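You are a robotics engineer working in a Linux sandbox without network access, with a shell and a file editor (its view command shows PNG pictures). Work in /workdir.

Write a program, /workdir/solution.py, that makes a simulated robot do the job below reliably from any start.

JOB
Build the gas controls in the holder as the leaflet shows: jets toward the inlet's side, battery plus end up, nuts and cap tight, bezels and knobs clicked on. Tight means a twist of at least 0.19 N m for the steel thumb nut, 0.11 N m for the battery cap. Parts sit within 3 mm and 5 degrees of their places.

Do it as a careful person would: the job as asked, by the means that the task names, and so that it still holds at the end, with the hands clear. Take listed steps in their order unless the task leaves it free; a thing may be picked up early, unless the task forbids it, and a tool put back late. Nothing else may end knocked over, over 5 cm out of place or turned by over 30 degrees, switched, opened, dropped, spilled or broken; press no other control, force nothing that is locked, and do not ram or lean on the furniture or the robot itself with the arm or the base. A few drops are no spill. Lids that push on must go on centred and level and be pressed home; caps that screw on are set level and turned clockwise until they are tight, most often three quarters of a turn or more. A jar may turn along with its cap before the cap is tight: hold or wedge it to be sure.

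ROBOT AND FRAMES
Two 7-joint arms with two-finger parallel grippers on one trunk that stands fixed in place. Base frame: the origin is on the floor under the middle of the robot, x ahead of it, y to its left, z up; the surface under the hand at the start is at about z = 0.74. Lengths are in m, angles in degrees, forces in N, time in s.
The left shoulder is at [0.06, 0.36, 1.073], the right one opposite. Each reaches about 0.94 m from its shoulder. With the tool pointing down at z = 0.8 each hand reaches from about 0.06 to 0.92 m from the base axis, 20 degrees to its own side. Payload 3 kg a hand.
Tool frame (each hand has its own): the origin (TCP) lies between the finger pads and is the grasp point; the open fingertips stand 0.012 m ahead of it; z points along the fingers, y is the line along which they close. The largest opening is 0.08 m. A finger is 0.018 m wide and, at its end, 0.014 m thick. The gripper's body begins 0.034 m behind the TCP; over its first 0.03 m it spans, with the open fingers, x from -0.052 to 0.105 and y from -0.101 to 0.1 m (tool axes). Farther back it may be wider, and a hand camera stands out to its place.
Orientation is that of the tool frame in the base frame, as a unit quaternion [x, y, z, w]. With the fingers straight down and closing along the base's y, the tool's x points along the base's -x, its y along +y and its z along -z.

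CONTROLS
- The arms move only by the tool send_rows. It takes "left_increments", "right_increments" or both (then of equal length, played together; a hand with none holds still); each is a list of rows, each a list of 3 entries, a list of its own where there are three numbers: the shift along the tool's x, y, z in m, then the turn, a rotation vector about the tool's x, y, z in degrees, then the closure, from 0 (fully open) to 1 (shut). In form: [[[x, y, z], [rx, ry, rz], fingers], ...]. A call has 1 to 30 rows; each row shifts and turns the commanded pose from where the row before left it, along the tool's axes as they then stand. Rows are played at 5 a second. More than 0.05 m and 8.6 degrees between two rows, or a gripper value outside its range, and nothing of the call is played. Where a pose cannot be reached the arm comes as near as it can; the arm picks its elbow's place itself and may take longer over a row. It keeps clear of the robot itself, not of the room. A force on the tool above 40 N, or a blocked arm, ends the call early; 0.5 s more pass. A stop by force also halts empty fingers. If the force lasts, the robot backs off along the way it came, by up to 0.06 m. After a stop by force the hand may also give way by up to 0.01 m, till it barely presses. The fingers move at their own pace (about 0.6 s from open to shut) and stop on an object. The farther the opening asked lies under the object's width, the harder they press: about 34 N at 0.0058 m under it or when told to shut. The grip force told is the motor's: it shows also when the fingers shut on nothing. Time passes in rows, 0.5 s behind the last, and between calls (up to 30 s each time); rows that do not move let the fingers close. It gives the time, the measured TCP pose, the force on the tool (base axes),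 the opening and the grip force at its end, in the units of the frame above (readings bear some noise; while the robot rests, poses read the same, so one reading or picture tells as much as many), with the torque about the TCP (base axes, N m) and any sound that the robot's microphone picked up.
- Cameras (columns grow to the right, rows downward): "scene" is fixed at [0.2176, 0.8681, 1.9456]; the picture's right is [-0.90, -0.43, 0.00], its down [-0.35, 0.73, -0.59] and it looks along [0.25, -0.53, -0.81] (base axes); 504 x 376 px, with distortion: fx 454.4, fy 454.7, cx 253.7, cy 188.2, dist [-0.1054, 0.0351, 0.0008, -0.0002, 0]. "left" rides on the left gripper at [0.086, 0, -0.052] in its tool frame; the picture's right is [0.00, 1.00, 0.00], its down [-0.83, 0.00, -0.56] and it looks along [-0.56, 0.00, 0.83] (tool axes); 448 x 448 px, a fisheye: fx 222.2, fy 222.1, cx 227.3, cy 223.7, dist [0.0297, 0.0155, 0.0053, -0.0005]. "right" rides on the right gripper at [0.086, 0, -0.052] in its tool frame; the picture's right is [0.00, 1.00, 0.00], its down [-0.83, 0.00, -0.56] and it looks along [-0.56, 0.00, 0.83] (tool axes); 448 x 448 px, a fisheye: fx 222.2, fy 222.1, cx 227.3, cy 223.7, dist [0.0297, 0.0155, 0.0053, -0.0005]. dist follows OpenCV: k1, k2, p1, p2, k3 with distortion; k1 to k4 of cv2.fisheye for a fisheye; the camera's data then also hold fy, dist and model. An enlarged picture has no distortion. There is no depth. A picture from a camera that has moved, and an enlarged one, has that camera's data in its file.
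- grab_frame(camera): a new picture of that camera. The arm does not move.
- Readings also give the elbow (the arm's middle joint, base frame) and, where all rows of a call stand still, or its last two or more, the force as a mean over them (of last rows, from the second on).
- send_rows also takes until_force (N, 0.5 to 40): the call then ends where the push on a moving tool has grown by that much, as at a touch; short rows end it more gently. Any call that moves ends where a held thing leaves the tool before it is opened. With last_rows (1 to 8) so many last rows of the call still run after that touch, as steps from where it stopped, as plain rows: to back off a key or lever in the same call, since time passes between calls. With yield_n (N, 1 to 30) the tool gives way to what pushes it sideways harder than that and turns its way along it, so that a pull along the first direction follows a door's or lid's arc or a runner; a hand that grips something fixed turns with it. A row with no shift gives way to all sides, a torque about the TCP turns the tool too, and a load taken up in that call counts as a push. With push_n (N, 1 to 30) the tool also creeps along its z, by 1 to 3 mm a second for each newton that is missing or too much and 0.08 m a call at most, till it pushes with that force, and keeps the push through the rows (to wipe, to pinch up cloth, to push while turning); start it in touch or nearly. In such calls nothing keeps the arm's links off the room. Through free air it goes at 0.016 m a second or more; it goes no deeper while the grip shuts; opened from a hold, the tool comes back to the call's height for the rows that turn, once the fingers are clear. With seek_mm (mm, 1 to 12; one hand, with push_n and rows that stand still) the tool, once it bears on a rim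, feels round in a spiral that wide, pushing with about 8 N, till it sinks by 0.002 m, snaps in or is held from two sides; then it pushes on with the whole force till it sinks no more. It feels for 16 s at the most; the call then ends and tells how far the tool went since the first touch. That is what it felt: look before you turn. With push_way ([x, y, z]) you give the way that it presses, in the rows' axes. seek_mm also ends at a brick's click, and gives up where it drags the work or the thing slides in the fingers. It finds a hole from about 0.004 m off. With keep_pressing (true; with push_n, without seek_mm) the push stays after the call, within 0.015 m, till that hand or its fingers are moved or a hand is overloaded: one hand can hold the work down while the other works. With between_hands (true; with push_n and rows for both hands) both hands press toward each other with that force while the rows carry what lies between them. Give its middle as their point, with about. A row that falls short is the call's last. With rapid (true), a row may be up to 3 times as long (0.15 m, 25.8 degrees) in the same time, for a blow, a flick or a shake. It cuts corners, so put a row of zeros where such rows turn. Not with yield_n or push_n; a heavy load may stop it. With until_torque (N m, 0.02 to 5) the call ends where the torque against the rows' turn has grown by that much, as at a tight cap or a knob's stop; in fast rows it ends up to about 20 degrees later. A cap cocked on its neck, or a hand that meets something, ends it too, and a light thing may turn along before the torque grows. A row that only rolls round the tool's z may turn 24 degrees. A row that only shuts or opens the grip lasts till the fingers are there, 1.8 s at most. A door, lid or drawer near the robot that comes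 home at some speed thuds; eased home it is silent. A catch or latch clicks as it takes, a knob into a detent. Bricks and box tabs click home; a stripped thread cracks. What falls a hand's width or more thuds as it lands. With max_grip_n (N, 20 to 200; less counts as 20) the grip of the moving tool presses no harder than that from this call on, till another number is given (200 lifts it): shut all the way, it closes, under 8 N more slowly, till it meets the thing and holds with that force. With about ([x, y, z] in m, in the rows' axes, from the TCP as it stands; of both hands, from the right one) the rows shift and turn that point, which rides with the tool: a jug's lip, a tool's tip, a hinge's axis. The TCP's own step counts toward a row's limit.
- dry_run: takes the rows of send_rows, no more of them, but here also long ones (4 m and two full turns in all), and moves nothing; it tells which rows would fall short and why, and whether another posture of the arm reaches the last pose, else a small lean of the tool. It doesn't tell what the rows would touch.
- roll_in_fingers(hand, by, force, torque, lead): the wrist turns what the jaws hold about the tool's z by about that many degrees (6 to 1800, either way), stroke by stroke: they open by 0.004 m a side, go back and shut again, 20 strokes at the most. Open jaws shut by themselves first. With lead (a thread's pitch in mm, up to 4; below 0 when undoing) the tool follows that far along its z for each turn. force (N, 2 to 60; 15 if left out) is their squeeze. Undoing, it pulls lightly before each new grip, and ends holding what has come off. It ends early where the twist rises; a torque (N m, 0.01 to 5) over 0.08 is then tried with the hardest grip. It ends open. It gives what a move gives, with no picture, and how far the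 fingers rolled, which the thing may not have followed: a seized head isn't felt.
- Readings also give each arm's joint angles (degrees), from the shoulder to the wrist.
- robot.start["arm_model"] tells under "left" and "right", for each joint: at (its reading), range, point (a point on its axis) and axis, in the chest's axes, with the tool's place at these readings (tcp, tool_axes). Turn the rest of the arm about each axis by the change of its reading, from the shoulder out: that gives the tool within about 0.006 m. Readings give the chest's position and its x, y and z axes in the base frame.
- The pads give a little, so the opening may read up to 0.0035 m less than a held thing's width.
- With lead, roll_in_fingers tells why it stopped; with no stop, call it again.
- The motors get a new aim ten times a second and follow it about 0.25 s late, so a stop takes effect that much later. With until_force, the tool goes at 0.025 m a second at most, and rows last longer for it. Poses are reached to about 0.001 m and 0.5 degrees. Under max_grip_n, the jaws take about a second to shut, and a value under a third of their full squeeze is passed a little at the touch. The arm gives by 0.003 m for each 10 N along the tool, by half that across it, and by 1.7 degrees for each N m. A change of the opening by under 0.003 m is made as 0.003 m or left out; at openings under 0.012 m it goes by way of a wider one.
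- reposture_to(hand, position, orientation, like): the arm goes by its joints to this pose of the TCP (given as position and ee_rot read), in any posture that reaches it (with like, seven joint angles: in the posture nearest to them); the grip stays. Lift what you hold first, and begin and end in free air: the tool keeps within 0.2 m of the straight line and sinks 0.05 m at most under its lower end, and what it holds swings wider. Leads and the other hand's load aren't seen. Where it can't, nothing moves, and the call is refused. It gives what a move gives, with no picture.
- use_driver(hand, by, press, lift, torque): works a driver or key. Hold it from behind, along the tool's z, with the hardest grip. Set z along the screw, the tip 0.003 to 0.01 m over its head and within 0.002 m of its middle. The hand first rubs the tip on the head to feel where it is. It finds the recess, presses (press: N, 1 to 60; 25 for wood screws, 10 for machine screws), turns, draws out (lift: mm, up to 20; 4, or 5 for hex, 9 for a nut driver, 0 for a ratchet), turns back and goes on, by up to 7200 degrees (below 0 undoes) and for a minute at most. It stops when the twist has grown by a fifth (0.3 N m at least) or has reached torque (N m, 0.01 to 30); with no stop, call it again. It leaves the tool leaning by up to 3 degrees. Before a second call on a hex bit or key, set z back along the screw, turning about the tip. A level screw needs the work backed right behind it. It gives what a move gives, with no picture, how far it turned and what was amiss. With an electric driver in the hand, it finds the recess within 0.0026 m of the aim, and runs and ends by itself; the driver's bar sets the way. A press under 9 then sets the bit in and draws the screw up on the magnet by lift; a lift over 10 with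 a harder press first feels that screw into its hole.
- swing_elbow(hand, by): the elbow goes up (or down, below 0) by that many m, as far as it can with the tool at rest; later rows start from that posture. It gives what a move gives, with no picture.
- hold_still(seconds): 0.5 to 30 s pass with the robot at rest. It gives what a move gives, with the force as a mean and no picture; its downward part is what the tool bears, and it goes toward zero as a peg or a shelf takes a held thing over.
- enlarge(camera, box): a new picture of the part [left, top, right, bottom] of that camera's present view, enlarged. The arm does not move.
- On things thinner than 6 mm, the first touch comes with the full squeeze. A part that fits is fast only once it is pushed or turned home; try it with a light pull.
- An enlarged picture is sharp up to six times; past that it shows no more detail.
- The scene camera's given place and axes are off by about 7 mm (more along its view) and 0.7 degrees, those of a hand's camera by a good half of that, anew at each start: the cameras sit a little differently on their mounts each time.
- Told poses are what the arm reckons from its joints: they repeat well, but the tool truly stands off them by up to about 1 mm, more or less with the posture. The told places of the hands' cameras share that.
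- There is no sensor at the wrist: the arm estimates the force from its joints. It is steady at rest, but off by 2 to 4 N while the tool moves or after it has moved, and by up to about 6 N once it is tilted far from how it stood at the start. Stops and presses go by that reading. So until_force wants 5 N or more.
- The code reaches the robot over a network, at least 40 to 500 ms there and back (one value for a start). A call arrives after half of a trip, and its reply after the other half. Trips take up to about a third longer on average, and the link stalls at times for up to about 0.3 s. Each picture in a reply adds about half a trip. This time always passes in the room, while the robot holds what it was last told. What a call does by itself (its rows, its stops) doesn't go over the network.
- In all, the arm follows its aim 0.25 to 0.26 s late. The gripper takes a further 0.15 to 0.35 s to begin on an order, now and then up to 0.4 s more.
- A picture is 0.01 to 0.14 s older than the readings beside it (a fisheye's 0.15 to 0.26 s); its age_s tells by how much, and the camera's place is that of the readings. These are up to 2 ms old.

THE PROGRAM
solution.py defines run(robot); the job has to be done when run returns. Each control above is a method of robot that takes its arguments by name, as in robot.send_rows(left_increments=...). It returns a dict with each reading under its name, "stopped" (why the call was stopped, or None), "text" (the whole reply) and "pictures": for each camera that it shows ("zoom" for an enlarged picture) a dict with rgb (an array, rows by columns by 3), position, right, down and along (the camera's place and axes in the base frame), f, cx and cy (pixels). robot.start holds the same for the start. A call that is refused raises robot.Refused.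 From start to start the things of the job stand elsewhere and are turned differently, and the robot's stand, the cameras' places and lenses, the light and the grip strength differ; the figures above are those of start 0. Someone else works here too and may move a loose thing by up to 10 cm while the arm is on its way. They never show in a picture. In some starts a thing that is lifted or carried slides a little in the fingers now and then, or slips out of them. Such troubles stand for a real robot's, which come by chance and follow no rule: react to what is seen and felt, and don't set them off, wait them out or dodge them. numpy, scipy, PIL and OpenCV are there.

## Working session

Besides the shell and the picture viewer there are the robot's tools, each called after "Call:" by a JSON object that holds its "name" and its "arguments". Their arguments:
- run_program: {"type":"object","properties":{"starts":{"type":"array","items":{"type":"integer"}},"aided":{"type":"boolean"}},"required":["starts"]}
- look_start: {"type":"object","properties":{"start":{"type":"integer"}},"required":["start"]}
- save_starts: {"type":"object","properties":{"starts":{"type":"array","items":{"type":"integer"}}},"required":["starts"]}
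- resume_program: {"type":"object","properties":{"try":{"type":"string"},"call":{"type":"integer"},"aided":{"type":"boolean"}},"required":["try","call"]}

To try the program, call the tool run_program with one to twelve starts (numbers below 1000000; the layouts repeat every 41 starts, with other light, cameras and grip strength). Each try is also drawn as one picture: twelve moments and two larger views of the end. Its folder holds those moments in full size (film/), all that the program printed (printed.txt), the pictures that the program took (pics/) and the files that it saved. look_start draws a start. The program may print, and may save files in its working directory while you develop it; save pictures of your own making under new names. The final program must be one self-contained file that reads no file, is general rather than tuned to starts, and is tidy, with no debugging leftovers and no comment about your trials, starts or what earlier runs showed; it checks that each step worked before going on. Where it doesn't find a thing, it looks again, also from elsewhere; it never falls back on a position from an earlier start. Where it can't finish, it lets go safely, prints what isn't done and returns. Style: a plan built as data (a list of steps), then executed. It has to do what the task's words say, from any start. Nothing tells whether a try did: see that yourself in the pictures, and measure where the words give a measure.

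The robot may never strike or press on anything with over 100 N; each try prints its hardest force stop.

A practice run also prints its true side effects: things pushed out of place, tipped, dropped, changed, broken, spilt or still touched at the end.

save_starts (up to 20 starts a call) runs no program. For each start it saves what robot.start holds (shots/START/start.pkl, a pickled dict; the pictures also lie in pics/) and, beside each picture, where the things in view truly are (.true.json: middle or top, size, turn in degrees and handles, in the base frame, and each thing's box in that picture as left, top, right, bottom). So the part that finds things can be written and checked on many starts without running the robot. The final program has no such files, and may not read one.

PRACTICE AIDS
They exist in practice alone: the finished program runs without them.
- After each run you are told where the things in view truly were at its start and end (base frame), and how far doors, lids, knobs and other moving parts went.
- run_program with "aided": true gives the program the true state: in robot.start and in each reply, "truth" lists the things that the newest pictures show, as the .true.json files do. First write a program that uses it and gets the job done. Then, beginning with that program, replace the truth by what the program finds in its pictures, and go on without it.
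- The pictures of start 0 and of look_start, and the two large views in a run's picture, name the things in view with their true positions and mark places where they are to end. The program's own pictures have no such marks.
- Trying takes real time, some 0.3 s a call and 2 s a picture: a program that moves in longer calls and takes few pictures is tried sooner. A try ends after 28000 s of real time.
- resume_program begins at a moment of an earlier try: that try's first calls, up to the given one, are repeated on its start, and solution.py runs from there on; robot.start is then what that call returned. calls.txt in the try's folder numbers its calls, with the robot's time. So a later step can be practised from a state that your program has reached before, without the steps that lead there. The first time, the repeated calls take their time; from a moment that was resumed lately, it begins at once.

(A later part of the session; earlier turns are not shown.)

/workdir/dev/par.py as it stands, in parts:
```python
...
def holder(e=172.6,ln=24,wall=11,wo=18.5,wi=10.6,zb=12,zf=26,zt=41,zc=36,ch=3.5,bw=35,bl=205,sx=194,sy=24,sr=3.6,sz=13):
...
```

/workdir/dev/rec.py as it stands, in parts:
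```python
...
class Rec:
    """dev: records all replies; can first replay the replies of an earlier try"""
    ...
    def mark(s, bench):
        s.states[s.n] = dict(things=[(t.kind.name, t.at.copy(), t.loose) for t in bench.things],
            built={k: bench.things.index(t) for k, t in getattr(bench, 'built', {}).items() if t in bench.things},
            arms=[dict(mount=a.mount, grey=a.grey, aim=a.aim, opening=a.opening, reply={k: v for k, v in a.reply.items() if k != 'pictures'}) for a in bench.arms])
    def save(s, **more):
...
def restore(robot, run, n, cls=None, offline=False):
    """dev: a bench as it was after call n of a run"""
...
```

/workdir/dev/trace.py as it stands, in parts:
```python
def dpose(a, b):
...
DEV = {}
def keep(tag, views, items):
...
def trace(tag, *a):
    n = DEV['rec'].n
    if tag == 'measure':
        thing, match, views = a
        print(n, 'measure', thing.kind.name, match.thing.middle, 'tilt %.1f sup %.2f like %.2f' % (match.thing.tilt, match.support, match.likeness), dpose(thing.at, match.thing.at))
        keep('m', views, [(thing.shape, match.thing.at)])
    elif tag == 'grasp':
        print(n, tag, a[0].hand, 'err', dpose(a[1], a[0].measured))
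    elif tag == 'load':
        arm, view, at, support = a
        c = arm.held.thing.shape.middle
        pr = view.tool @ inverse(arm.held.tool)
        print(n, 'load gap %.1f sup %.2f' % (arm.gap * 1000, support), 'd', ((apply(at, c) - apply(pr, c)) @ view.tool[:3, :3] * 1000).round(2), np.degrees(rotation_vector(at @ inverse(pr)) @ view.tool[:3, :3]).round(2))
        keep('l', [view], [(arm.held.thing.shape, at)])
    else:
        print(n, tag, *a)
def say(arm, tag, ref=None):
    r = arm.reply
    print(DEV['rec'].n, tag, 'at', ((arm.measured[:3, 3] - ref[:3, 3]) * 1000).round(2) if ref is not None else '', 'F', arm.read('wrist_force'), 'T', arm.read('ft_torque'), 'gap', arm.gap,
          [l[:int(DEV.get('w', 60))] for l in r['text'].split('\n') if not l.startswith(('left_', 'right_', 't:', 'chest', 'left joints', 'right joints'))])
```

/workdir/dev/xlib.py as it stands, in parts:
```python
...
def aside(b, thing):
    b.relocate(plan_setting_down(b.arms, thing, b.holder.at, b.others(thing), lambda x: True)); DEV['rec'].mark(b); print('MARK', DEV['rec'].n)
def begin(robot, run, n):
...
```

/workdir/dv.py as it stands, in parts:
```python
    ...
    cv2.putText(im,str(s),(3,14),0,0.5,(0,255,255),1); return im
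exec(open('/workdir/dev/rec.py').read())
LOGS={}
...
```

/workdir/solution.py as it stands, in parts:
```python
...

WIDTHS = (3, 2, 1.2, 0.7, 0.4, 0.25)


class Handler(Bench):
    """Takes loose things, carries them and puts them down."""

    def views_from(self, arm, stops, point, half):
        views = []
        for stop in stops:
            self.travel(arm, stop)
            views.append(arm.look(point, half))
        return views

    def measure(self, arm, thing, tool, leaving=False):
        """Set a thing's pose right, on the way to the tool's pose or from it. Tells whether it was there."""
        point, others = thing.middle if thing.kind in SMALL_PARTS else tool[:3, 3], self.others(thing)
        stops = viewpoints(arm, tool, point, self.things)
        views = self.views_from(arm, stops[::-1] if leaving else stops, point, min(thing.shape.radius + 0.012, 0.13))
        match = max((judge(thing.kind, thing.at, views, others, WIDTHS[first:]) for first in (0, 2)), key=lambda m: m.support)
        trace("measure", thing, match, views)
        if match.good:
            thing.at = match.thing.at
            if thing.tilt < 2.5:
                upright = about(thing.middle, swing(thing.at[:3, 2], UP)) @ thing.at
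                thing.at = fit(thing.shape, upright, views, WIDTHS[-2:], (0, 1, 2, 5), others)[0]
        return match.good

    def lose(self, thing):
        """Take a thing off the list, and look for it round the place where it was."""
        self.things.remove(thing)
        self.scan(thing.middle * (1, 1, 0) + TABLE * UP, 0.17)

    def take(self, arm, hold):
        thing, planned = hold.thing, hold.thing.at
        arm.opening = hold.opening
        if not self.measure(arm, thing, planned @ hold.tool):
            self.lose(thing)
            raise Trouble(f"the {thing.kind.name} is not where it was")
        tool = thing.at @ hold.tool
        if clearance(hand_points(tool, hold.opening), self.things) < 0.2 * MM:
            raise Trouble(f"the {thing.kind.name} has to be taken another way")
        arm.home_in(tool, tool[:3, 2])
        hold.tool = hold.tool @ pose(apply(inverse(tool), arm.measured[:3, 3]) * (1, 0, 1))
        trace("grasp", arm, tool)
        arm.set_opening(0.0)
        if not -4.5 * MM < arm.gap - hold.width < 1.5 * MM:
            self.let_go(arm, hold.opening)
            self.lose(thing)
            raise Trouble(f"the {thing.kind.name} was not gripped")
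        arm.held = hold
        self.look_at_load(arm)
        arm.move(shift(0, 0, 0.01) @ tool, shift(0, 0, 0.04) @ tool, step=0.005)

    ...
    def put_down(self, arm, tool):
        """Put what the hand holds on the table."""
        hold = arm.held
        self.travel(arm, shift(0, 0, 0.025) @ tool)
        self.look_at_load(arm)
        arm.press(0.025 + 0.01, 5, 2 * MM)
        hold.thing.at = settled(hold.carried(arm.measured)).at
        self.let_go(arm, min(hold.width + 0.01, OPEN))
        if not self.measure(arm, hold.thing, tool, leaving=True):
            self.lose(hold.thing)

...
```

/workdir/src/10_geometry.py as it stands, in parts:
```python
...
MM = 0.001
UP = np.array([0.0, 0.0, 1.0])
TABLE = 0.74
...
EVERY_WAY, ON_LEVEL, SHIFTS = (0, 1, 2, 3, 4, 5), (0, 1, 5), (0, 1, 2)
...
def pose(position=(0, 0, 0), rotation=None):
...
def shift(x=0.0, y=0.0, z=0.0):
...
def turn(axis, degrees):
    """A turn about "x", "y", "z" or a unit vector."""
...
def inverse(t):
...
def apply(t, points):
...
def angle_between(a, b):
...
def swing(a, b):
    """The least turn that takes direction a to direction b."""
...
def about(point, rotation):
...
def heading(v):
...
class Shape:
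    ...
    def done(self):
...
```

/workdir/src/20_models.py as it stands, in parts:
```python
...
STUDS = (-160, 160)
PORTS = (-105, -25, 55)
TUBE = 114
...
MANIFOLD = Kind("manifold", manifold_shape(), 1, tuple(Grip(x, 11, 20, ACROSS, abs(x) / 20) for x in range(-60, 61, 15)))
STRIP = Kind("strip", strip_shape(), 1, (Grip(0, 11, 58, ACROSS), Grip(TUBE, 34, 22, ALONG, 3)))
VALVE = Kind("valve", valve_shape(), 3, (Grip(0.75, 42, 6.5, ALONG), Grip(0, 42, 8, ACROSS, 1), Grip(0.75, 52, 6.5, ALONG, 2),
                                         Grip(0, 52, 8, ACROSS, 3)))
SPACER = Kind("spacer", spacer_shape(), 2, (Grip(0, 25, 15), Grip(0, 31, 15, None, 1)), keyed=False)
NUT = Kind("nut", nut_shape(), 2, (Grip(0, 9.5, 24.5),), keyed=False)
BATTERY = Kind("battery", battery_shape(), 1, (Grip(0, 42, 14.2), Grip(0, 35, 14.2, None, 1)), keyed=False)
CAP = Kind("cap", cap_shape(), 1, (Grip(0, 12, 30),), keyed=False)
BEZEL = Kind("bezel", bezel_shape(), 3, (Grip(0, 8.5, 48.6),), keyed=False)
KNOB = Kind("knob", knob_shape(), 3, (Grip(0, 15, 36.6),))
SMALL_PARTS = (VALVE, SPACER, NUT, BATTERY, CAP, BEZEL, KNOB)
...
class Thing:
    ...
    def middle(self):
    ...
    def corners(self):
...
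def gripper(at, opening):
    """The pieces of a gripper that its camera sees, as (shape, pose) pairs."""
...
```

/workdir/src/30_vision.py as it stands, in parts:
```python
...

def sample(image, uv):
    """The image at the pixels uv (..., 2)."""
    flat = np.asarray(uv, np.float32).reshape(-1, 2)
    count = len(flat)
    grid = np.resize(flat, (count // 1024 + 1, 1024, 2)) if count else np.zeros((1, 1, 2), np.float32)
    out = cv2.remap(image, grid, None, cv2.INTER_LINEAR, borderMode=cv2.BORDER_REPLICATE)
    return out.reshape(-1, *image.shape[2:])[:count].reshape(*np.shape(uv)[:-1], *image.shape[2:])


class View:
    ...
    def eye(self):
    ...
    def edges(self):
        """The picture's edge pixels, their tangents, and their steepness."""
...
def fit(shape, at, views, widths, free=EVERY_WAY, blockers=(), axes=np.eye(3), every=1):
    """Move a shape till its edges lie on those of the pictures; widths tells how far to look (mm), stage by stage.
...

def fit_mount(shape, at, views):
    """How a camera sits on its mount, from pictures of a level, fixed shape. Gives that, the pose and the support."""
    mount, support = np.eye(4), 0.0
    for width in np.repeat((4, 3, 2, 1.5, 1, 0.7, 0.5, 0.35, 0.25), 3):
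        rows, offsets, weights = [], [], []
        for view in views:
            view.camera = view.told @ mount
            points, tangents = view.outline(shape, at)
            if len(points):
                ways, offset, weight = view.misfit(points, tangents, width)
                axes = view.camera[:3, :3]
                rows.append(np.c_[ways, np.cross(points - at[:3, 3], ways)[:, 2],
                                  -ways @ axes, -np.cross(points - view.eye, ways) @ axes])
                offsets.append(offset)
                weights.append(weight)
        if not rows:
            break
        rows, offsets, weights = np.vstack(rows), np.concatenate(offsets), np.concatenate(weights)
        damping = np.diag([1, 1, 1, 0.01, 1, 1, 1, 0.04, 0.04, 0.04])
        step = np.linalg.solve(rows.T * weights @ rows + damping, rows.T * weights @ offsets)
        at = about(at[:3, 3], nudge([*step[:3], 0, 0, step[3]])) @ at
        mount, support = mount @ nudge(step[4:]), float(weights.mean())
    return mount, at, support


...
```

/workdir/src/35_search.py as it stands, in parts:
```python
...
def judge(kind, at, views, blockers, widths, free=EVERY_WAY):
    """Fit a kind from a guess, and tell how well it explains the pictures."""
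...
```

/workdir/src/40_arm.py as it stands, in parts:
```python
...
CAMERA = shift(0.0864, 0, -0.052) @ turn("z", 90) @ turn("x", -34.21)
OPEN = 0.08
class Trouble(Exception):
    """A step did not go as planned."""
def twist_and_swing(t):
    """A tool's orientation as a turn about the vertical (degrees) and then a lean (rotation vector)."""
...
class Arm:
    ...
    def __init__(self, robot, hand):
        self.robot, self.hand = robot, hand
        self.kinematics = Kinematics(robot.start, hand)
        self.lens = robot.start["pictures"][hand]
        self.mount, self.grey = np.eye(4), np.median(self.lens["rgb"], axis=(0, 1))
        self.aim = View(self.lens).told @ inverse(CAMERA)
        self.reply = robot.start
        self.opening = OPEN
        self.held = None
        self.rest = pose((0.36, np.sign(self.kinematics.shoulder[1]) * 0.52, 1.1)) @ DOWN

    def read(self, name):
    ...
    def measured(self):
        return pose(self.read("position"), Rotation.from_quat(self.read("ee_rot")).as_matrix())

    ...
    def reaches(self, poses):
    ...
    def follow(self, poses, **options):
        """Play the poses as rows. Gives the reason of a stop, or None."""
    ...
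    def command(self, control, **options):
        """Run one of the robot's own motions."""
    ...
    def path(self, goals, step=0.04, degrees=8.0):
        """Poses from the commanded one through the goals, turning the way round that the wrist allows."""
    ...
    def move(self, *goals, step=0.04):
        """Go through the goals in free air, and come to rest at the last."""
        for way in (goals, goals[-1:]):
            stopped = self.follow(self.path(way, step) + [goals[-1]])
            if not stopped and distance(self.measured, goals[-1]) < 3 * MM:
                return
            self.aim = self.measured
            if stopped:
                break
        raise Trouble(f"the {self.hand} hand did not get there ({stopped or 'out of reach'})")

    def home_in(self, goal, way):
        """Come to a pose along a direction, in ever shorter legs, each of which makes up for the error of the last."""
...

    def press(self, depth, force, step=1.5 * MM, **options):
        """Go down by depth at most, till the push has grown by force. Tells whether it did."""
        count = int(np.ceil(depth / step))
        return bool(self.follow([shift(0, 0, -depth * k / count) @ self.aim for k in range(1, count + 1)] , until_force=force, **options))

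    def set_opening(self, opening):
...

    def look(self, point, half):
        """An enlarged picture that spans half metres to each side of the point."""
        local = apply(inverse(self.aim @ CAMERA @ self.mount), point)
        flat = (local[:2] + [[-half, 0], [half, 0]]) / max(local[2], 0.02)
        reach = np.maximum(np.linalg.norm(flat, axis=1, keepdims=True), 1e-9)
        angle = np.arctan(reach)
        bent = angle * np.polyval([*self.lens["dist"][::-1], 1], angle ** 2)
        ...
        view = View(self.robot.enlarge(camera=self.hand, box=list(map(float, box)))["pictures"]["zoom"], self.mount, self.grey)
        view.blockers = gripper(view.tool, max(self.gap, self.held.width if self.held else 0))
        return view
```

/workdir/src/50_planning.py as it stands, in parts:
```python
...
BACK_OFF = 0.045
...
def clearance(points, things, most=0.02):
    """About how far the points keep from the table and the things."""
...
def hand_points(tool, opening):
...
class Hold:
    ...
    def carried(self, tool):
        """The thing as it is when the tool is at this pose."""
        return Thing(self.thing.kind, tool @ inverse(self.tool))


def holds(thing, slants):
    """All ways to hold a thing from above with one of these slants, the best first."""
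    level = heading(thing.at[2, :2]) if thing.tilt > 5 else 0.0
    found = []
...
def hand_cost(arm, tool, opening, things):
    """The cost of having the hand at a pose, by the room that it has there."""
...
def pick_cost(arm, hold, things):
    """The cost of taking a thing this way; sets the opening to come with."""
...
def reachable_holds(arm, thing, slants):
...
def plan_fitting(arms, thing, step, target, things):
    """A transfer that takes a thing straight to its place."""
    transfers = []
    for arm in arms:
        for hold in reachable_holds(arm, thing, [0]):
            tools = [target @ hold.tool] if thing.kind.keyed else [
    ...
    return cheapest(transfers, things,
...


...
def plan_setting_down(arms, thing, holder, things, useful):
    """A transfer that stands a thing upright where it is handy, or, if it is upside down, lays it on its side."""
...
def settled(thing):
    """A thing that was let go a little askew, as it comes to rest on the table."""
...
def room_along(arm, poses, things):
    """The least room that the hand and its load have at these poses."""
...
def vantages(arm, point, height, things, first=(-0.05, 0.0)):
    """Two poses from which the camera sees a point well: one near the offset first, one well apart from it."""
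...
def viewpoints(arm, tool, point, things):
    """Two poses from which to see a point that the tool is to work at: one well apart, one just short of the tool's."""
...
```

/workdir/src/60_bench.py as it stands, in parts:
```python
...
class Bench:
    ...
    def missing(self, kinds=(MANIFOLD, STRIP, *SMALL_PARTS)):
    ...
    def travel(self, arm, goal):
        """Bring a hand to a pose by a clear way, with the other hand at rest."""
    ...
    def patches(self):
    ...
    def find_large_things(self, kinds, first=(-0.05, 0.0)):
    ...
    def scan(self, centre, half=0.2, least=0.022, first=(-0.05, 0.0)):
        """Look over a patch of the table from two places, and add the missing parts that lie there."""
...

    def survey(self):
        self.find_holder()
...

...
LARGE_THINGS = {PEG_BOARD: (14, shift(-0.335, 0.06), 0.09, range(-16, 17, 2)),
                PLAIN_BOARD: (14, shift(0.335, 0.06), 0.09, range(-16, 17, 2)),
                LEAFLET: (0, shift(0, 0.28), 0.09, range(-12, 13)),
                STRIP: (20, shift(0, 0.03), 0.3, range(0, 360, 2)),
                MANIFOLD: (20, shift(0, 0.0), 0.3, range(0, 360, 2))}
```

View /workdir/v/a.png

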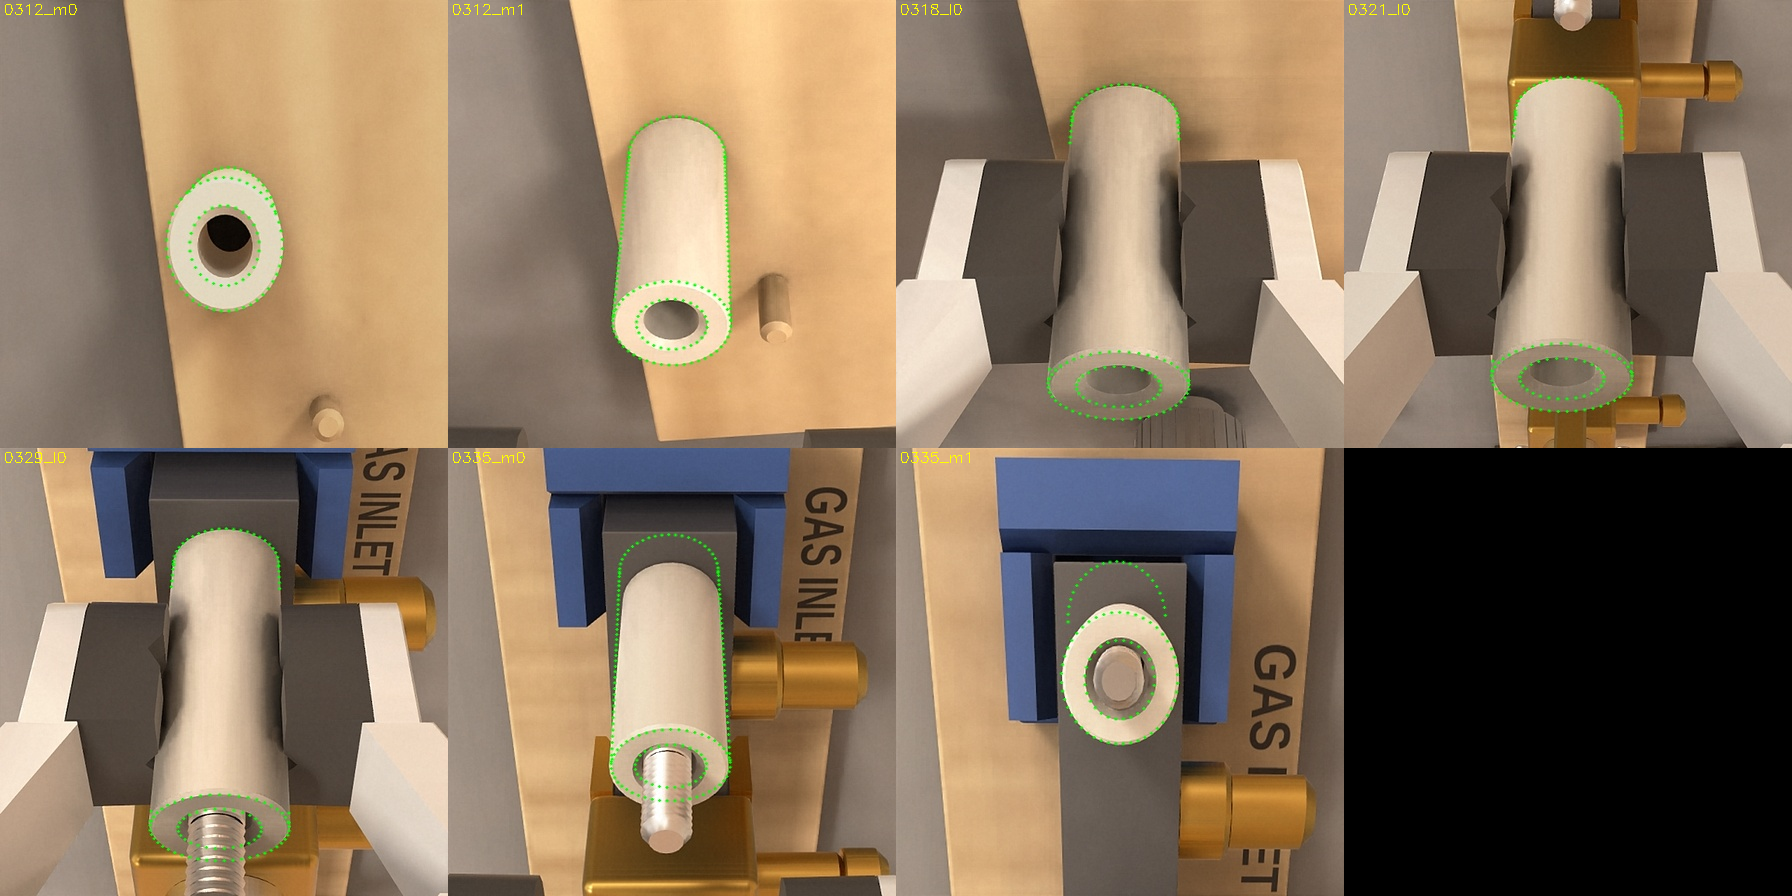

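```bash
cd /workdir && python3 - <<'EOF'
p='/workdir/src/40_arm.py'; s=open(p).read()
s=s.replace('''        self.reply = robot.start
''','''        self.reply, self.bias = robot.start, np.zeros(3)
''')
s=s.replace('''pose(self.read("position"), Rotation''','''pose(self.read("position") + self.bias, Rotation''')
s=s.replace("self.follow(self.path(way, step) + [goals[-1]])","self.follow(self.path(way, step) + [goals[-1]] * 3)")
s=s.replace('''        view.blockers = gripper(view.tool, max(self.gap, self.held.width if self.held else 0))
''','''        view.blockers = gripper(view.tool, max(self.gap, self.held.width if self.held else 0))
        self.bias += 0.15 * (view.tool - self.measured)[:3, 3]
''')
s=s.replace("range(1, count + 1)] , until_force","range(1, count + 1)], until_force")
s=s.replace('''        return bool(self.follow([shift(0, 0, -depth * k / count) @ self.aim for k in range(1, count + 1)], until_force=force, **options))
''','''        poses = [shift(0, 0, -depth * k / count) @ self.aim for k in range(1, count + 1)]
        return bool(self.follow(poses, until_force=force))
''').replace("step=1.5 * MM, **options)","step=1.5 * MM)")
open(p,'w').write(s)
p='/workdir/src/30_vision.py'; s=open(p).read()
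s=s.replace('''def fit_mount(''','''def refit(shape, at, views, free=EVERY_WAY, blockers=(), axes=np.eye(3), widest=3):
    """Fit a shape that is about in place to close pictures: the best of fits that look ever farther for its edges."""
    fits = []
    for widths in (WIDTHS[first:] for first, width in enumerate(WIDTHS[:-1]) if width <= widest):
        shifted, _ = fit(shape, at, views, widths[:2], [way for way in free if way in SHIFTS], blockers, axes)
        fits.append(fit(shape, shifted, views, widths[len(widths) > 3:], free, blockers, axes))
    return max(fits, key=lambda found: found[1])


def fit_mount(''')
s=s.replace('''

def sample(''','''WIDTHS = (3, 2, 1.2, 0.7, 0.4, 0.25)


def sample(''',1)
open(p,'w').write(s)
EOF
cat > src/70_skills.py <<'EOF'


# ---------------------------------------------------------------- handling loose things

class Handler(Bench):
    """Takes loose things, carries them and puts them down."""

    def views_from(self, arm, stops, point, half):
        views = []
        for stop in stops:
            self.travel(arm, stop)
            views.append(arm.look(point, half))
        return views

    def measure(self, arm, thing, tool, leaving=False):
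        """Set a thing's pose right, on the way to the tool's pose or from it. Tells whether it was there."""
        point, others = thing.middle if thing.kind in SMALL_PARTS else tool[:3, 3], self.others(thing)
        stops = viewpoints(arm, tool, point, self.things)
        views = self.views_from(arm, stops[::-1] if leaving else stops, point, min(thing.shape.radius + 0.012, 0.13))
        match = judge(thing.kind, refit(thing.shape, thing.at, views, blockers=others)[0], views, others, WIDTHS[-1:])
        trace("measure", thing, match, views)
        if match.good:
            thing.at = match.thing.at
            if thing.tilt < 2.5:
                upright = about(thing.middle, swing(thing.at[:3, 2], UP)) @ thing.at
                thing.at = fit(thing.shape, upright, views, WIDTHS[-2:], (0, 1, 2, 5), others)[0]
        return match.good

    def lose(self, thing):
        """Take a thing off the list, and look for it round the place where it was."""
        self.things.remove(thing)
        if thing.kind in SMALL_PARTS:
            self.scan(thing.middle * (1, 1, 0) + TABLE * UP, 0.17)
        self.search(thing.kind, rounds=1)

    def take(self, arm, hold):
        thing = hold.thing
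        arm.opening = hold.opening
        if not self.measure(arm, thing, thing.at @ hold.tool):
            self.lose(thing)
            raise Trouble(f"the {thing.kind.name} is not where it was")
        tool = thing.at @ hold.tool
        if clearance(hand_points(tool, hold.opening), self.things) < 0.2 * MM or not arm.reaches([tool])[0]:
            raise Trouble(f"the {thing.kind.name} has to be taken another way")
        arm.home_in(tool, tool[:3, 2])
        hold.tool = hold.tool @ pose(apply(inverse(tool), arm.measured[:3, 3]) * (1, 0, 1))
        trace("grasp", arm, tool)
        arm.set_opening(0.0)
        if not hold.fits(arm.gap):
            self.let_go(arm, hold.opening)
            self.lose(thing)
            raise Trouble(f"the {thing.kind.name} was not gripped")
        arm.held = hold
        trace("gripped", self, arm)
        arm.move(shift(0, 0, 0.006) @ tool, shift(0, 0, 0.04) @ tool, step=0.006)

    def look_at_load(self, arm):
        """Find how the held thing sits in the fingers, in case it has slid."""
        hold, small = arm.held, arm.held.thing.kind in SMALL_PARTS
        shape = hold.thing.shape
        view = arm.look(hold.carried(arm.measured).middle if small else apply(arm.measured, (0.03, 0, 0)),
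                        min(shape.radius + 0.008, 0.07))
        expected = hold.carried(view.tool)
        at, support = refit(shape, expected.at, [view], axes=view.tool[:3, :3], free=(0, 1, 2, 4, 5))
        trace("load", arm, view, at, support)
        if support < 0.35 or not hold.fits(arm.gap):
            raise Trouble(f"the {hold.thing.kind.name} is not in the fingers as it was")
        seen = Thing(hold.thing.kind, at)
        if small and np.linalg.norm(seen.middle - expected.middle) < 2 * MM and angle_between(at[:3, 2], expected.at[:3, 2]) < 2:
            at = expected.at @ turn("z", heading((inverse(expected.at) @ at)[:3, 0]) * seen.kind.keyed)
        hold.tool = inverse(at) @ view.tool

    def let_go(self, arm, opening):
        arm.held = None
        arm.set_opening(opening)
        arm.move(arm.aim @ shift(0, 0, -BACK_OFF), step=0.012)

    def put_down(self, arm, tool):
        """Put what the hand holds on the table."""
        hold = arm.held
        self.travel(arm, shift(0, 0, 0.025) @ tool)
        arm.press(0.025 + 0.008, 5, 2 * MM)
        hold.thing.at = hold.carried(arm.measured).at
        if hold.thing.corners[:, 2].min() < TABLE + 3 * MM and min(hold.thing.tilt, abs(hold.thing.tilt - 90)) < 15:
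            hold.thing.at = settled(hold.thing).at
        self.let_go(arm, min(hold.width + 0.01, OPEN))
        if not self.measure(arm, hold.thing, tool, leaving=True):
            self.lose(hold.thing)

    def relocate(self, thing, useful=lambda thing: True):
        """Move a thing to a free spot, upright if that can be done. Tells whether a way was found."""
        transfer = plan_setting_down(self.arms, thing, self.holder.at, self.others(thing), useful)
        if transfer:
            trace("relocate", transfer)
            self.take(transfer.arm, transfer.hold)
            self.put_down(transfer.arm, transfer.tool)
        return bool(transfer)

    def empty_hands(self):
        """After trouble: put back what a hand still holds, and look for what it has lost."""
        for arm in [arm for arm in self.arms if arm.held]:
            hold = arm.held
            arm.set_opening(0.0)
            if hold.fits(arm.gap):
                self.put_down(arm, hold.thing.at @ hold.tool)
            else:
                hold.thing.at, arm.held = hold.carried(arm.measured).at, None
                arm.set_opening(OPEN)
                self.lose(hold.thing)


def trace(*_):
    pass
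EOF
cat > src/80_build.py <<'EOF'


# ---------------------------------------------------------------- building

@dataclass(frozen=True)
class Step:
    """A part goes to a place on an earlier one. Heights are in mm above that place."""
    name: str
    kind: Kind
    on: str
    place: tuple
    entry: float
    marks: tuple = ((0, 0, 0),)
    slack: float = 1.5
    let_go: float = 0.0
    fasten: str = None
    spins: tuple = (0, 180)


class Builder(Handler):
    """Carries out steps."""

    def __init__(self, robot):
        super().__init__(robot)
        self.built = {}

    def target(self, step):
        return self.built[step.on].at @ pose(np.array(step.place) * MM)

    def spares(self, kind):
        return [thing for thing in self.things if thing.loose and thing.kind is kind]

    def carry_out(self, step):
        """Work at a step till it is done or the tries are used up. Tells whether it is done."""
        for _ in range(TRIES):
            try:
                self.empty_hands()
                self.advance(step)
            except Trouble as trouble:
                print(f"{step.name}: {trouble}")
            if step.name in self.built:
                return True
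            trace("mark", self)
        return False

    def advance(self, step):
        """Fit the step's part, or else make one move that brings that nearer."""
        if not self.spares(step.kind):
            self.search(step.kind)
        spares, target = self.spares(step.kind), self.target(step)
        if not spares:
            raise Trouble(f"no {step.kind.name} was found")

        def fitting(thing, things):
            return plan_fitting(self.arms, thing, step, target, things)

        transfers = [transfer for transfer in (fitting(thing, self.others(thing)) for thing in spares) if transfer]
        best = min(transfers, key=lambda transfer: transfer.cost, default=None)
        for thing in self.others(best and best.hold.thing):
            if thing.loose and lies_under(thing, Thing(step.kind, target)) and self.relocate(thing):
                return
        if best:
            return self.fit_in(step, best)
        fixed = [thing for thing in self.things if not thing.loose]
        for thing in spares:
            transfer = fitting(thing, fixed)
            if transfer and any(self.relocate(other) for other in crowders(transfer, self.others(thing))):
                return
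        for thing in spares:
            if self.relocate(thing, lambda moved: fitting(moved, fixed)):
                return
        for thing in spares:
            transfer = plan_setting_down(self.arms, thing, self.holder.at, fixed, lambda moved: True)
            if transfer and any(self.relocate(other) for other in crowders(transfer, self.others(thing))):
                return
        raise Trouble(f"no way to take a {step.kind.name} was found")

    def aim_at(self, arm, step, tool):
        """Measure, with the hand that is to work there, the part that carries the step's part."""
        base, views = self.built[step.on], []
        for mark in step.marks:
            point = apply(self.target(step), np.array(mark) * MM)
            stops = vantages(arm, point, 0.19, self.things) if mark[0] else viewpoints(arm, tool, point, self.things)
            views += self.views_from(arm, stops, point, 0.03)
        at, support = refit(base.shape, base.at, views, (0, 1, 2, 5) if len(step.marks) > 1 else SHIFTS, self.others(base))
        trace("aim", step, base, at, support, views, self)
        if support < 0.25:
            raise Trouble(f"its place on the {base.kind.name} is not seen")
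        base.at = at

    def fit_in(self, step, transfer):
        arm, hold, thing = transfer.arm, transfer.hold, transfer.hold.thing
        trace("fit", step, transfer)
        spin = inverse(self.target(step)) @ transfer.tool @ inverse(hold.tool)
        self.aim_at(arm, step, shift(0, 0, min(step.entry, 15) * MM) @ transfer.tool)
        self.take(arm, hold)
        seat = self.target(step) @ spin
        self.travel(arm, shift(0, 0, (step.entry + 16) * MM) @ seat @ hold.tool)
        self.look_at_load(arm)
        self.insert(arm, step, seat @ hold.tool)
        thing.at = seat
        if step.fasten:
            getattr(self, step.fasten)(arm, step, seat)
        self.let_go(arm, min(hold.width + 0.01, OPEN))
        if not self.measure(arm, thing, seat @ hold.tool, leaving=True):
            self.lose(thing)
            raise Trouble("it is not seen in its place")
        trace("placed", step, self.target(step), thing)
        thing.loose = False
        self.built[step.name] = thing

    def insert(self, arm, step, goal):
        """Lower the held part into its place, feeling for the hole if it stops on the rim."""
        def height():
            return (arm.measured[2, 3] - goal[2, 3]) / MM

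        arm.home_in(shift(0, 0, (step.entry + 1) * MM) @ goal, -UP)
        trace("say", arm, "entry", goal)
        floor = step.let_go or -5
        arm.press((height() - floor) * MM, 7)
        trace("say", arm, "p7", goal)
        if height() > step.slack:
            arm.follow([arm.aim] * 5, push_n=10, seek_mm=3)
            trace("say", arm, "seek", goal)
            arm.aim = shift(0, 0, -3 * MM) @ arm.measured
            arm.follow([shift(0, 0, 3 * MM) @ arm.aim] * 2)
            arm.press(max(height() - floor, 1) * MM, 10)
            trace("say", arm, "p10", goal)
        if height() > step.slack:
            arm.move(shift(0, 0, (step.entry + 16) * MM) @ goal, step=4 * MM)
            raise Trouble("it does not go in")

    def screw(self, arm, step, seat):
        goal = seat @ arm.held.tool
        arm.held = None
        for _ in range(6):
            arm.command("roll_in_fingers", by=720, force=20, torque=0.26 if step.kind is NUT else 0.16, lead=1.5)
            trace("say", arm, "roll", goal, 300)
            keep("r", [arm.look(seat[:3, 3], 0.03)], [(step.kind.shape, seat)])
            if "twist" in arm.reply["text"] or "tight" in arm.reply["text"]:
                break

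    def click(self, arm, step, seat):
        goal = seat @ arm.held.tool
        for force in (12, 20, 30):
            arm.press(0.018, force, MM)
            trace("say", arm, f"p{force}", goal, 100)

    def press_home(self, arm, step, seat):
        self.let_go(arm, arm.held.width + 0.008)
        goal = pose(apply(seat, (0, 0, 0.014 + 0.012)), arm.aim[:3, :3])
        arm.opening = 0.02
        arm.move(shift(0, 0, 0.02) @ goal)
        arm.press(0.022, 6)
        trace("say", arm, "touch", goal)
        for force in (12, 20, 30):
            arm.press(0.018, force, MM)
            trace("say", arm, f"p{force}", goal, 100)


def lies_under(thing, part):
    """Whether a thing is on or right beside the patch that a part is to cover."""
    local = apply(inverse(part.at), thing.skin)[:, :2]
    return ((local > part.shape.low[:2] - 0.012) & (local < part.shape.high[:2] + 0.012)).all(1).any()


def crowders(transfer, things):
    """The loose things that leave the hand too little room at either end of a transfer."""
    hold = transfer.hold
    points = np.vstack([hand_points(tool @ shift(0, 0, -back), hold.opening)
                        for tool in (hold.thing.at @ hold.tool, transfer.tool) for back in (0, 0.02, BACK_OFF)])
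    points = points[points[:, 2] > TABLE + 5 * MM]
    return [thing for thing in things if thing.loose and clearance(points, [thing]) < 4 * MM]


TRIES = 10
ENDS = ((-160, 0, 15), (160, 0, 15))
ANY_SIDE = (0, 90, 180, 270)
PLAN = [
    Step("manifold", MANIFOLD, "holder", (0, 0, 27.4), 16, ENDS),
    *[Step(f"valve {n}", VALVE, "manifold", (x, 0, 20), 14.5) for n, x in enumerate(PORTS, 1)],
    *[Step(f"spacer {n}", SPACER, "manifold", (x, 0, 20), 48, ((0, 0, 30),), spins=ANY_SIDE) for n, x in enumerate(STUDS, 1)],
    Step("strip", STRIP, "manifold", (0, 0, 37.4), 30, ENDS),
    *[Step(f"nut {n}", NUT, "manifold", (x, 0, 58), 10, ((0, 0, 5),), 11, fasten="screw") for n, x in enumerate(STUDS, 1)],
    Step("battery", BATTERY, "strip", (TUBE, 0, 2), 43, ((0, 0, 35),), 14, 6),
    Step("cap", CAP, "strip", (TUBE, 0, 26), 30, ((0, 0, 12),), 17, fasten="screw"),
    *[Step(f"bezel {n}", BEZEL, "strip", (x, 0, 14.6), 6.5, ((0, 0, 6),), 5.5, 3.5, "press_home") for n, x in enumerate(PORTS, 1)],
    *[Step(f"knob {n}", KNOB, f"valve {n}", (0, 0, 47), 16, ((0, 0, 8),), 12, fasten="click") for n in (1, 2, 3)],
]
EOF
python3 - <<'EOF'
p='/workdir/src/50_planning.py'; s=open(p).read()
s=s.replace('''        return Thing(self.thing.kind, tool @ inverse(self.tool))
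''','''        return Thing(self.thing.kind, tool @ inverse(self.tool))

    def fits(self, gap):
        """Whether shut jaws that stand this far apart have the thing between them."""
        return -4.5 * MM < gap - self.width < 1.5 * MM
''')
open(p,'w').write(s)
p='/workdir/src/60_bench.py'; s=open(p).read()
s=s.replace('''    def survey(self):''','''    def search(self, kind, rounds=3):
        """Look over the whole table for a missing kind, each round from elsewhere and for fainter signs."""
        for least, first in ((0.018, (-0.05, 0.0)), (0.01, (-0.12, 0.12)), (0.006, (-0.12, -0.12)))[:rounds]:
            if kind in LARGE_THINGS and self.missing([kind]):
                self.find_large_things([kind], first)
            for centre in self.patches():
                if kind in SMALL_PARTS and self.missing([kind]):
                    self.scan(centre, least=least, first=first)

    def survey(self):''')
open(p,'w').write(s)
p='/workdir/dev/trace.py'; s=open(p).read()
s=s.replace('''    else:
        print(n, tag, *a)''','''    elif tag == 'gripped':
        arm = a[1]; th = arm.held.thing
        if DEV.get('more'): arm.look(th.middle if th.kind in SMALL_PARTS else apply(arm.measured, (0.03, 0, 0)), min(th.shape.radius + 0.008, 0.07))
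    elif tag == 'say':
        say(*a)
    elif tag == 'mark':
        if not any(x.held for x in a[0].arms): DEV['rec'].mark(a[0]); print('MARK', n, 't %.0f' % (time.time() - DEV['rec'].t0))
    elif tag in ('fit', 'relocate'):
        t = a[-1]; g = t.hold.thing.at @ t.hold.tool
        print(f'== {n} {tag} {a[0].name if tag == "fit" else t.hold.thing.kind.name} {t.arm.hand} cost {t.cost:.1f} from {t.hold.thing.middle.round(3)} tilt {t.hold.thing.tilt:.0f} hold {(t.hold.tool[:3,3]*1000).round(1)} slant {t.hold.slant} yaw {twist_and_swing(g)[0]:.0f} lean {angle_between(g[:3,2],-UP):.0f} -> {t.tool[:3,3].round(3)} yaw {twist_and_swing(t.tool)[0]:.0f} lean {angle_between(t.tool[:3,2],-UP):.0f}')
    elif tag == 'aim':
        step, base, at, support, views, b = a
        print(n, 'aim', dpose(base.at, at), 'sup %.2f' % support); keep('a', views, [(base.shape, at, b.others(base))])
    elif tag == 'placed':
        print(n, 'placed', a[0].name, dpose(a[1], a[2].at))
    else:
        print(n, tag, *a)''')
s=s.replace("def say(arm, tag, ref=None):","def say(arm, tag, ref=None, w=24):").replace("int(DEV.get('w', 60))","w").replace("[l[:w] for l","[l.replace('the force on the tool changed by as much as was asked; the commanded pose now lies on the row','force').replace('stopped in row','stop')[:w] for l")
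open(p,'w').write(s)
p='/workdir/dev/rec.py'; s=open(p).read()
s=s.replace("opening=a.opening,","opening=a.opening, bias=a.bias.copy(),")
open(p,'w').write(s)
EOF
cat > dev/go.py <<'EOF'
def run(robot):
    if RESUME: robot, b = restore(robot, *RESUME, Builder)
    else: robot = Rec(robot); b = Builder(robot)
    DEV['rec'] = robot; DEV['more'] = MORE
    out = sys.stdout; sys.stdout = open('full.txt', 'w', buffering=1)
    try:
        if not RESUME:
            b.survey(); print('missing', [k.name for k in b.missing()])
            for t in b.things: print(t.kind.name, t.middle.round(4), 'tilt %.0f yaw %.0f' % (t.tilt, heading(t.at[:3, 0])))
        b.built.setdefault('holder', b.holder); trace('mark', b)
        for step in PLAN[:UPTO]:
            if step.name not in b.built:
                if not b.carry_out(step): print('FAILED', step.name, file=out); break
                trace('mark', b)
    except Exception: traceback.print_exc(file=sys.stdout); traceback.print_exc(limit=-2, file=out)
    sys.stdout = out
    print('built', len(b.built) - 1, 'real %.0f' % (time.time() - robot.t0)); robot.save()
EOF
cat > mkgo <<'EOF'
#!/bin/bash
# mkgo [RESUME tuple] [UPTO] [MORE]
cd /workdir; echo -e "\nRESUME = ${1:-None}; UPTO = ${2:-99}; MORE = ${3:-0}" > dev/_cfg.py; ./build dev/rec.py dev/trace.py dev/_cfg.py dev/go.py
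EOF
chmod +x mkgo; ./mkgo "('011_start20',177)" 99 1
cat > dev/t6.py <<'EOF'
from dv import *
rec,b=restore(None,'013_start20',366,Builder)
for s in PLAN[:6]: b.built[s.name]=b.built[s.name if s.name=='manifold' else s.name[:-1]+str(int(s.name[-1])-1)] if False else None
b.built={'holder':b.holder,'manifold':[t for t in b.things if t.kind is MANIFOLD][0]}
def desc(t):
    if not t: return None
    g=t.hold.thing.at@t.hold.tool
    return f'{t.arm.hand} cost {t.cost:.2f} hold {(t.hold.tool[:3,3]*1000).round(1)} slant {t.hold.slant} open {t.hold.opening:.3f} pick yaw {twist_and_swing(g)[0]:.0f} lean {angle_between(g[:3,2],-UP):.0f} -> {t.tool[:3,3].round(3)} yaw {twist_and_swing(t.tool)[0]:.0f} lean {angle_between(t.tool[:3,2],-UP):.0f}'
st=PLAN[6]; th=b.spares(STRIP)[0]
print(desc(plan_fitting(b.arms,th,st,b.target(st),b.others(th))))
for arm in b.arms:
  for h in reachable_holds(arm,th,[0,10,20,30]): 
    if h.tool[2,3]>0.036 and h.tool[2,3]<0.038: print(arm.hand,h.slant,h.tool[:3,3],pick_cost(arm,h,b.others(th)),hand_cost(arm,b.target(st)@h.tool,h.width+0.01,b.others(th)))
EOF
./py dev/t6.py
```

```text
1841 solution.py
None
right 20 [0.114 0.    0.037] 0.0 0.0
right 30 [0.114 0.    0.037] 0.0 0.0
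```

```bash
cd /workdir && python3 - <<'EOF'
p='/workdir/src/70_skills.py'; s=open(p).read()
a=s.index('    def look_at_load'); b=s.index('    def let_go')
s=s[:a]+'''    def look_at_load(self, arm):
        """Find how the held thing sits in the fingers, in case it has slid or sags."""
        hold, small = arm.held, arm.held.thing.kind in SMALL_PARTS
        shape, expected = hold.thing.shape, hold.carried(arm.measured)
        if small:
            views = [arm.look(expected.middle, shape.radius + 0.008)]
        else:
            points = apply(expected.at, [(hold.tool[0, 3] + x, 0, 0.02) for x in (-0.13, -0.05, 0.045)])
            views = [arm.look(point, 0.05) for point in points if arm.faces(point)]
        tool = views[0].tool
        expected = hold.carried(tool)
        at, support = refit(shape, expected.at, views, (0, 1, 2, 4, 5) if small else EVERY_WAY, axes=tool[:3, :3], widest=8)
        trace("load", arm, views, at, support)
        if support < 0.35 or not hold.fits(arm.gap):
            raise Trouble(f"the {hold.thing.kind.name} is not in the fingers as it was")
        seen = Thing(hold.thing.kind, at)
        if small and np.linalg.norm(seen.middle - expected.middle) < 2 * MM and angle_between(at[:3, 2], expected.at[:3, 2]) < 2:
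            at = expected.at @ turn("z", heading((inverse(expected.at) @ at)[:3, 0]) * seen.kind.keyed)
        hold.tool = inverse(at) @ tool

'''+s[b:]
s=s.replace('''step=0.006)
''','''step=0.006)
        if thing.kind not in SMALL_PARTS:
            self.look_at_load(arm)
''')
open(p,'w').write(s)
p='/workdir/src/30_vision.py'; s=open(p).read()
s=s.replace("WIDTHS = (3, 2,","WIDTHS = (8, 5, 3, 2,")
open(p,'w').write(s)
p='/workdir/src/40_arm.py'; s=open(p).read()
s=s.replace('''    def look(self''','''    def faces(self, point):
        return angle_between(apply(inverse(self.aim @ CAMERA), point), UP) < 56

    def look(self''')
open(p,'w').write(s)
p='/workdir/src/50_planning.py'; s=open(p).read()
s=s.replace("reachable_holds(arm, thing, [0])","reachable_holds(arm, thing, step.slants)")
open(p,'w').write(s)
p='/workdir/src/80_build.py'; s=open(p).read()
s=s.replace("    spins: tuple = (0, 180)\n","    spins: tuple = (0, 180)\n    slants: tuple = (0,)\n")
s=s.replace("(0, 0, 37.4), 30, ENDS)","(0, 0, 37.4), 13, ENDS, slants=range(-40, 41, 10))").replace("(TUBE, 0, 26), 30,","(TUBE, 0, 26), 20,")
s=s.replace('''        self.travel(arm, shift(0, 0, (step.entry + 16) * MM) @ seat @ hold.tool)
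''','''        hovers = [shift(0, 0, (step.entry + above) * MM) @ seat @ hold.tool for above in range(14, 60, 4)]
        hover = next((tool for tool in hovers if room_along(arm, [tool], self.others(thing)) > 0.01), hovers[-1])
        self.travel(arm, hover)
''').replace("self.insert(arm, step, seat @ hold.tool)","self.insert(arm, step, seat @ hold.tool, hover)").replace("def insert(self, arm, step, goal)","def insert(self, arm, step, goal, hover)").replace("arm.move(shift(0, 0, (step.entry + 16) * MM) @ goal, step","arm.move(hover, step")
open(p,'w').write(s)
p='/workdir/dev/trace.py'; s=open(p).read()
s=s.replace("arm, view, at, support = a\n","arm, views, at, support = a; view = views[0]\n").replace("keep('l', [view]","keep('l', views")
open(p,'w').write(s)
EOF
./mkgo "('011_start20',177)" 99 1
```

```text
1853 solution.py
```

Call:
{"name": "resume_program", "arguments": {"try": "011_start20", "call": 177}}

```text
start 20: the program ran to its end; ended at 528 s after 119 calls; force stops 0; side effects: none; picture: runs/015_start20/film.png
truly, at the start (base frame, m): gas manifold middle [0.734, 0.078, 0.774], turned -94.0 degrees; control strip middle [0.837, 0.089, 0.762], turned -88.0 degrees; gas valve middle [0.765, 0.427, 0.793], turned 139.0 degrees; gas valve middle [0.544, 0.184, 0.779], turned 148.0 degrees; gas valve middle [0.836, 0.551, 0.779], turned -55.0 degrees; white spacer middle [0.73, 0.334, 0.772], turned -43.0 degrees; white spacer middle [0.584, 0.432, 0.758], turned 156.0 degrees; teal battery middle [0.528, -0.097, 0.765], turned -171.0 degrees; black bezel middle [0.723, -0.146, 0.761], turned 114.0 degrees; small silver knob middle [0.883, -0.252, 0.753], turned -42.0 degrees; black bezel middle [0.536, -0.318, 0.747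], turned 154.0 degrees; small silver knob middle [0.628, 0.06, 0.765], turned -59.0 degrees; black bezel middle [0.677, -0.392, 0.747], turned -92.0 degrees; small silver knob middle [0.805, -0.201, 0.767], turned -142.0 degrees; steel thumb nut middle [0.829, 0.466, 0.747], turned 126.0 degrees; steel thumb nut middle [0.846, 0.335, 0.747], turned -16.0 degrees
truly, at the end (base frame, m): gas manifold middle [0.651, 0.087, 0.801], turned -90.0 degrees; control strip middle [0.837, 0.089, 0.762], turned -88.0 degrees; gas valve middle [0.557, 0.069, 0.752], turned 98.0 degrees; gas valve middle [0.652, 0.112, 0.812], turned -91.0 degrees; gas valve middle [0.652, 0.192, 0.812], turned -90.0 degrees; white spacer middle [0.73, 0.334, 0.772], turned -43.0 degrees; white spacer middle [0.584, 0.432, 0.758], turned 156.0 degrees; teal battery middle [0.528, -0.097, 0.765], turned -171.0 degrees; black bezel middle [0.723, -0.146, 0.761], turned 114.0 degrees; small silver knob middle [0.883, -0.252, 0.753], turned -42.0 degrees; black bezel middle [0.536, -0.318, 0.747], turned 154.0 degrees; small silver knob middle [0.491, 0.035, 0.753], turned -77.0 degrees; black bezel middle [0.677, -0.392, 0.747], turned -92.0 degrees; small silver knob middle [0.805, -0.201, 0.767], turned -142.0 degrees; steel thumb nut middle [0.829, 0.466, 0.747], turned 126.0 degrees; steel thumb nut middle [0.846, 0.335, 0.747], turned -16.0 degrees
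FAILED valve 3
built 3 real 229
```

```bash
cd /workdir; grep -v '^[0-9]* \(measure\|grasp\|aim\)' runs/015_start20/full.txt | cut -c1-230 | head -150
```

```text
MARK 177 t 0
== 177 fit manifold right cost 1.9 from [0.734 0.078 0.774] tilt 0 hold [ 0.   0.  16.5] slant 0 yaw 87 lean 0 -> [0.64  0.086 0.784] yaw 90 lean 0
200 load gap 20.0 sup 0.77 d [-0.28  0.05  0.09] [-0.11 -0.09 -0.14]
204 load gap 20.0 sup 0.75 d [-0.1  -0.21  0.19] [-0.5  -0.01 -0.01]
208 entry at [-0.09  0.24 17.66] F [-1.2 -0.4 -2. ] T [ 0.02 -0.04  0.  ] gap 0.02 []
209 p7 at [ 0.21 -0.16 -0.14] F [-2.1  0.9 -1.7] T [-0.08 -0.25  0.08] gap 0.02 ['stop 16 (right hand): fo']
215 placed manifold [ 0.22  0.41 -0.21] mm [-0.   -0.   -0.05] deg
MARK 215 t 64
== 215 fit valve 1 left cost 0.2 from [0.835 0.55  0.779] tilt 0 hold [ 0.8  0.  42. ] slant 0 yaw 35 lean 0 -> [0.64  0.19  0.829] yaw -0 lean 0
234 load gap 6.1 sup 0.72 d [ 0.7  -0.05 -0.18] [ 0.    0.29 -0.39]
238 entry at [-0.38  1.12 15.59] F [-1.1  0.7 -1.7] T [ 0.   -0.04  0.08] gap 0.0061 []
239 p7 at [0.42 0.02 0.09] F [-0.1  1.1  1.2] T [-0.01  0.04  0.16] gap 0.0061 ['stop 12 (left hand): for']
245 placed valve 1 [0.29 0.28 0.16] mm [-0.    0.   -0.54] deg
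MARK 245 t 113
== 245 fit valve 2 left cost 0.7 from [0.543 0.184 0.779] tilt 0 hold [ 0.8  0.  42. ] slant 0 yaw -123 lean 0 -> [0.638 0.111 0.829] yaw -0 lean 0
262 load gap 6.1 sup 0.72 d [ 0.16 -0.04 -0.71] [ 0.   -0.06 -0.45]
266 entry at [ 0.19 -0.04 14.55] F [-0.8  1.7 -0.4] T [-0.07 -0.12  0.16] gap 0.0061 []
267 p7 at [ 0.09  0.06 -0.45] F [-1.1  1.6  1.1] T [-0.09 -0.04  0.06] gap 0.0061 ['stop 14 (left hand): for']
273 placed valve 2 [ 0.26  0.47 -0.32] mm [-0.    0.   -0.84] deg
MARK 273 t 158
== 273 fit valve 3 left cost 1.0 from [0.765 0.427 0.793] tilt 0 hold [ 0.8  0.  42. ] slant 0 yaw -131 lean 0 -> [0.638 0.031 0.829] yaw -0 lean 0
valve 3: the left hand did not get there (stopped in row 21 (left hand): the held thing left the tool; the commanded pose is now the measured one)
valve 3: no way to take a valve was found
MARK 296 t 201
valve 3: no way to take a valve was found
MARK 296 t 205
valve 3: no way to take a valve was found
MARK 296 t 210
valve 3: no way to take a valve was found
MARK 296 t 214
valve 3: no way to take a valve was found
MARK 296 t 217
valve 3: no way to take a valve was found
MARK 296 t 219
valve 3: no way to take a valve was found
MARK 296 t 222
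valve 3: no way to take a valve was found
MARK 296 t 225
valve 3: no way to take a valve was found
MARK 296 t 229
```

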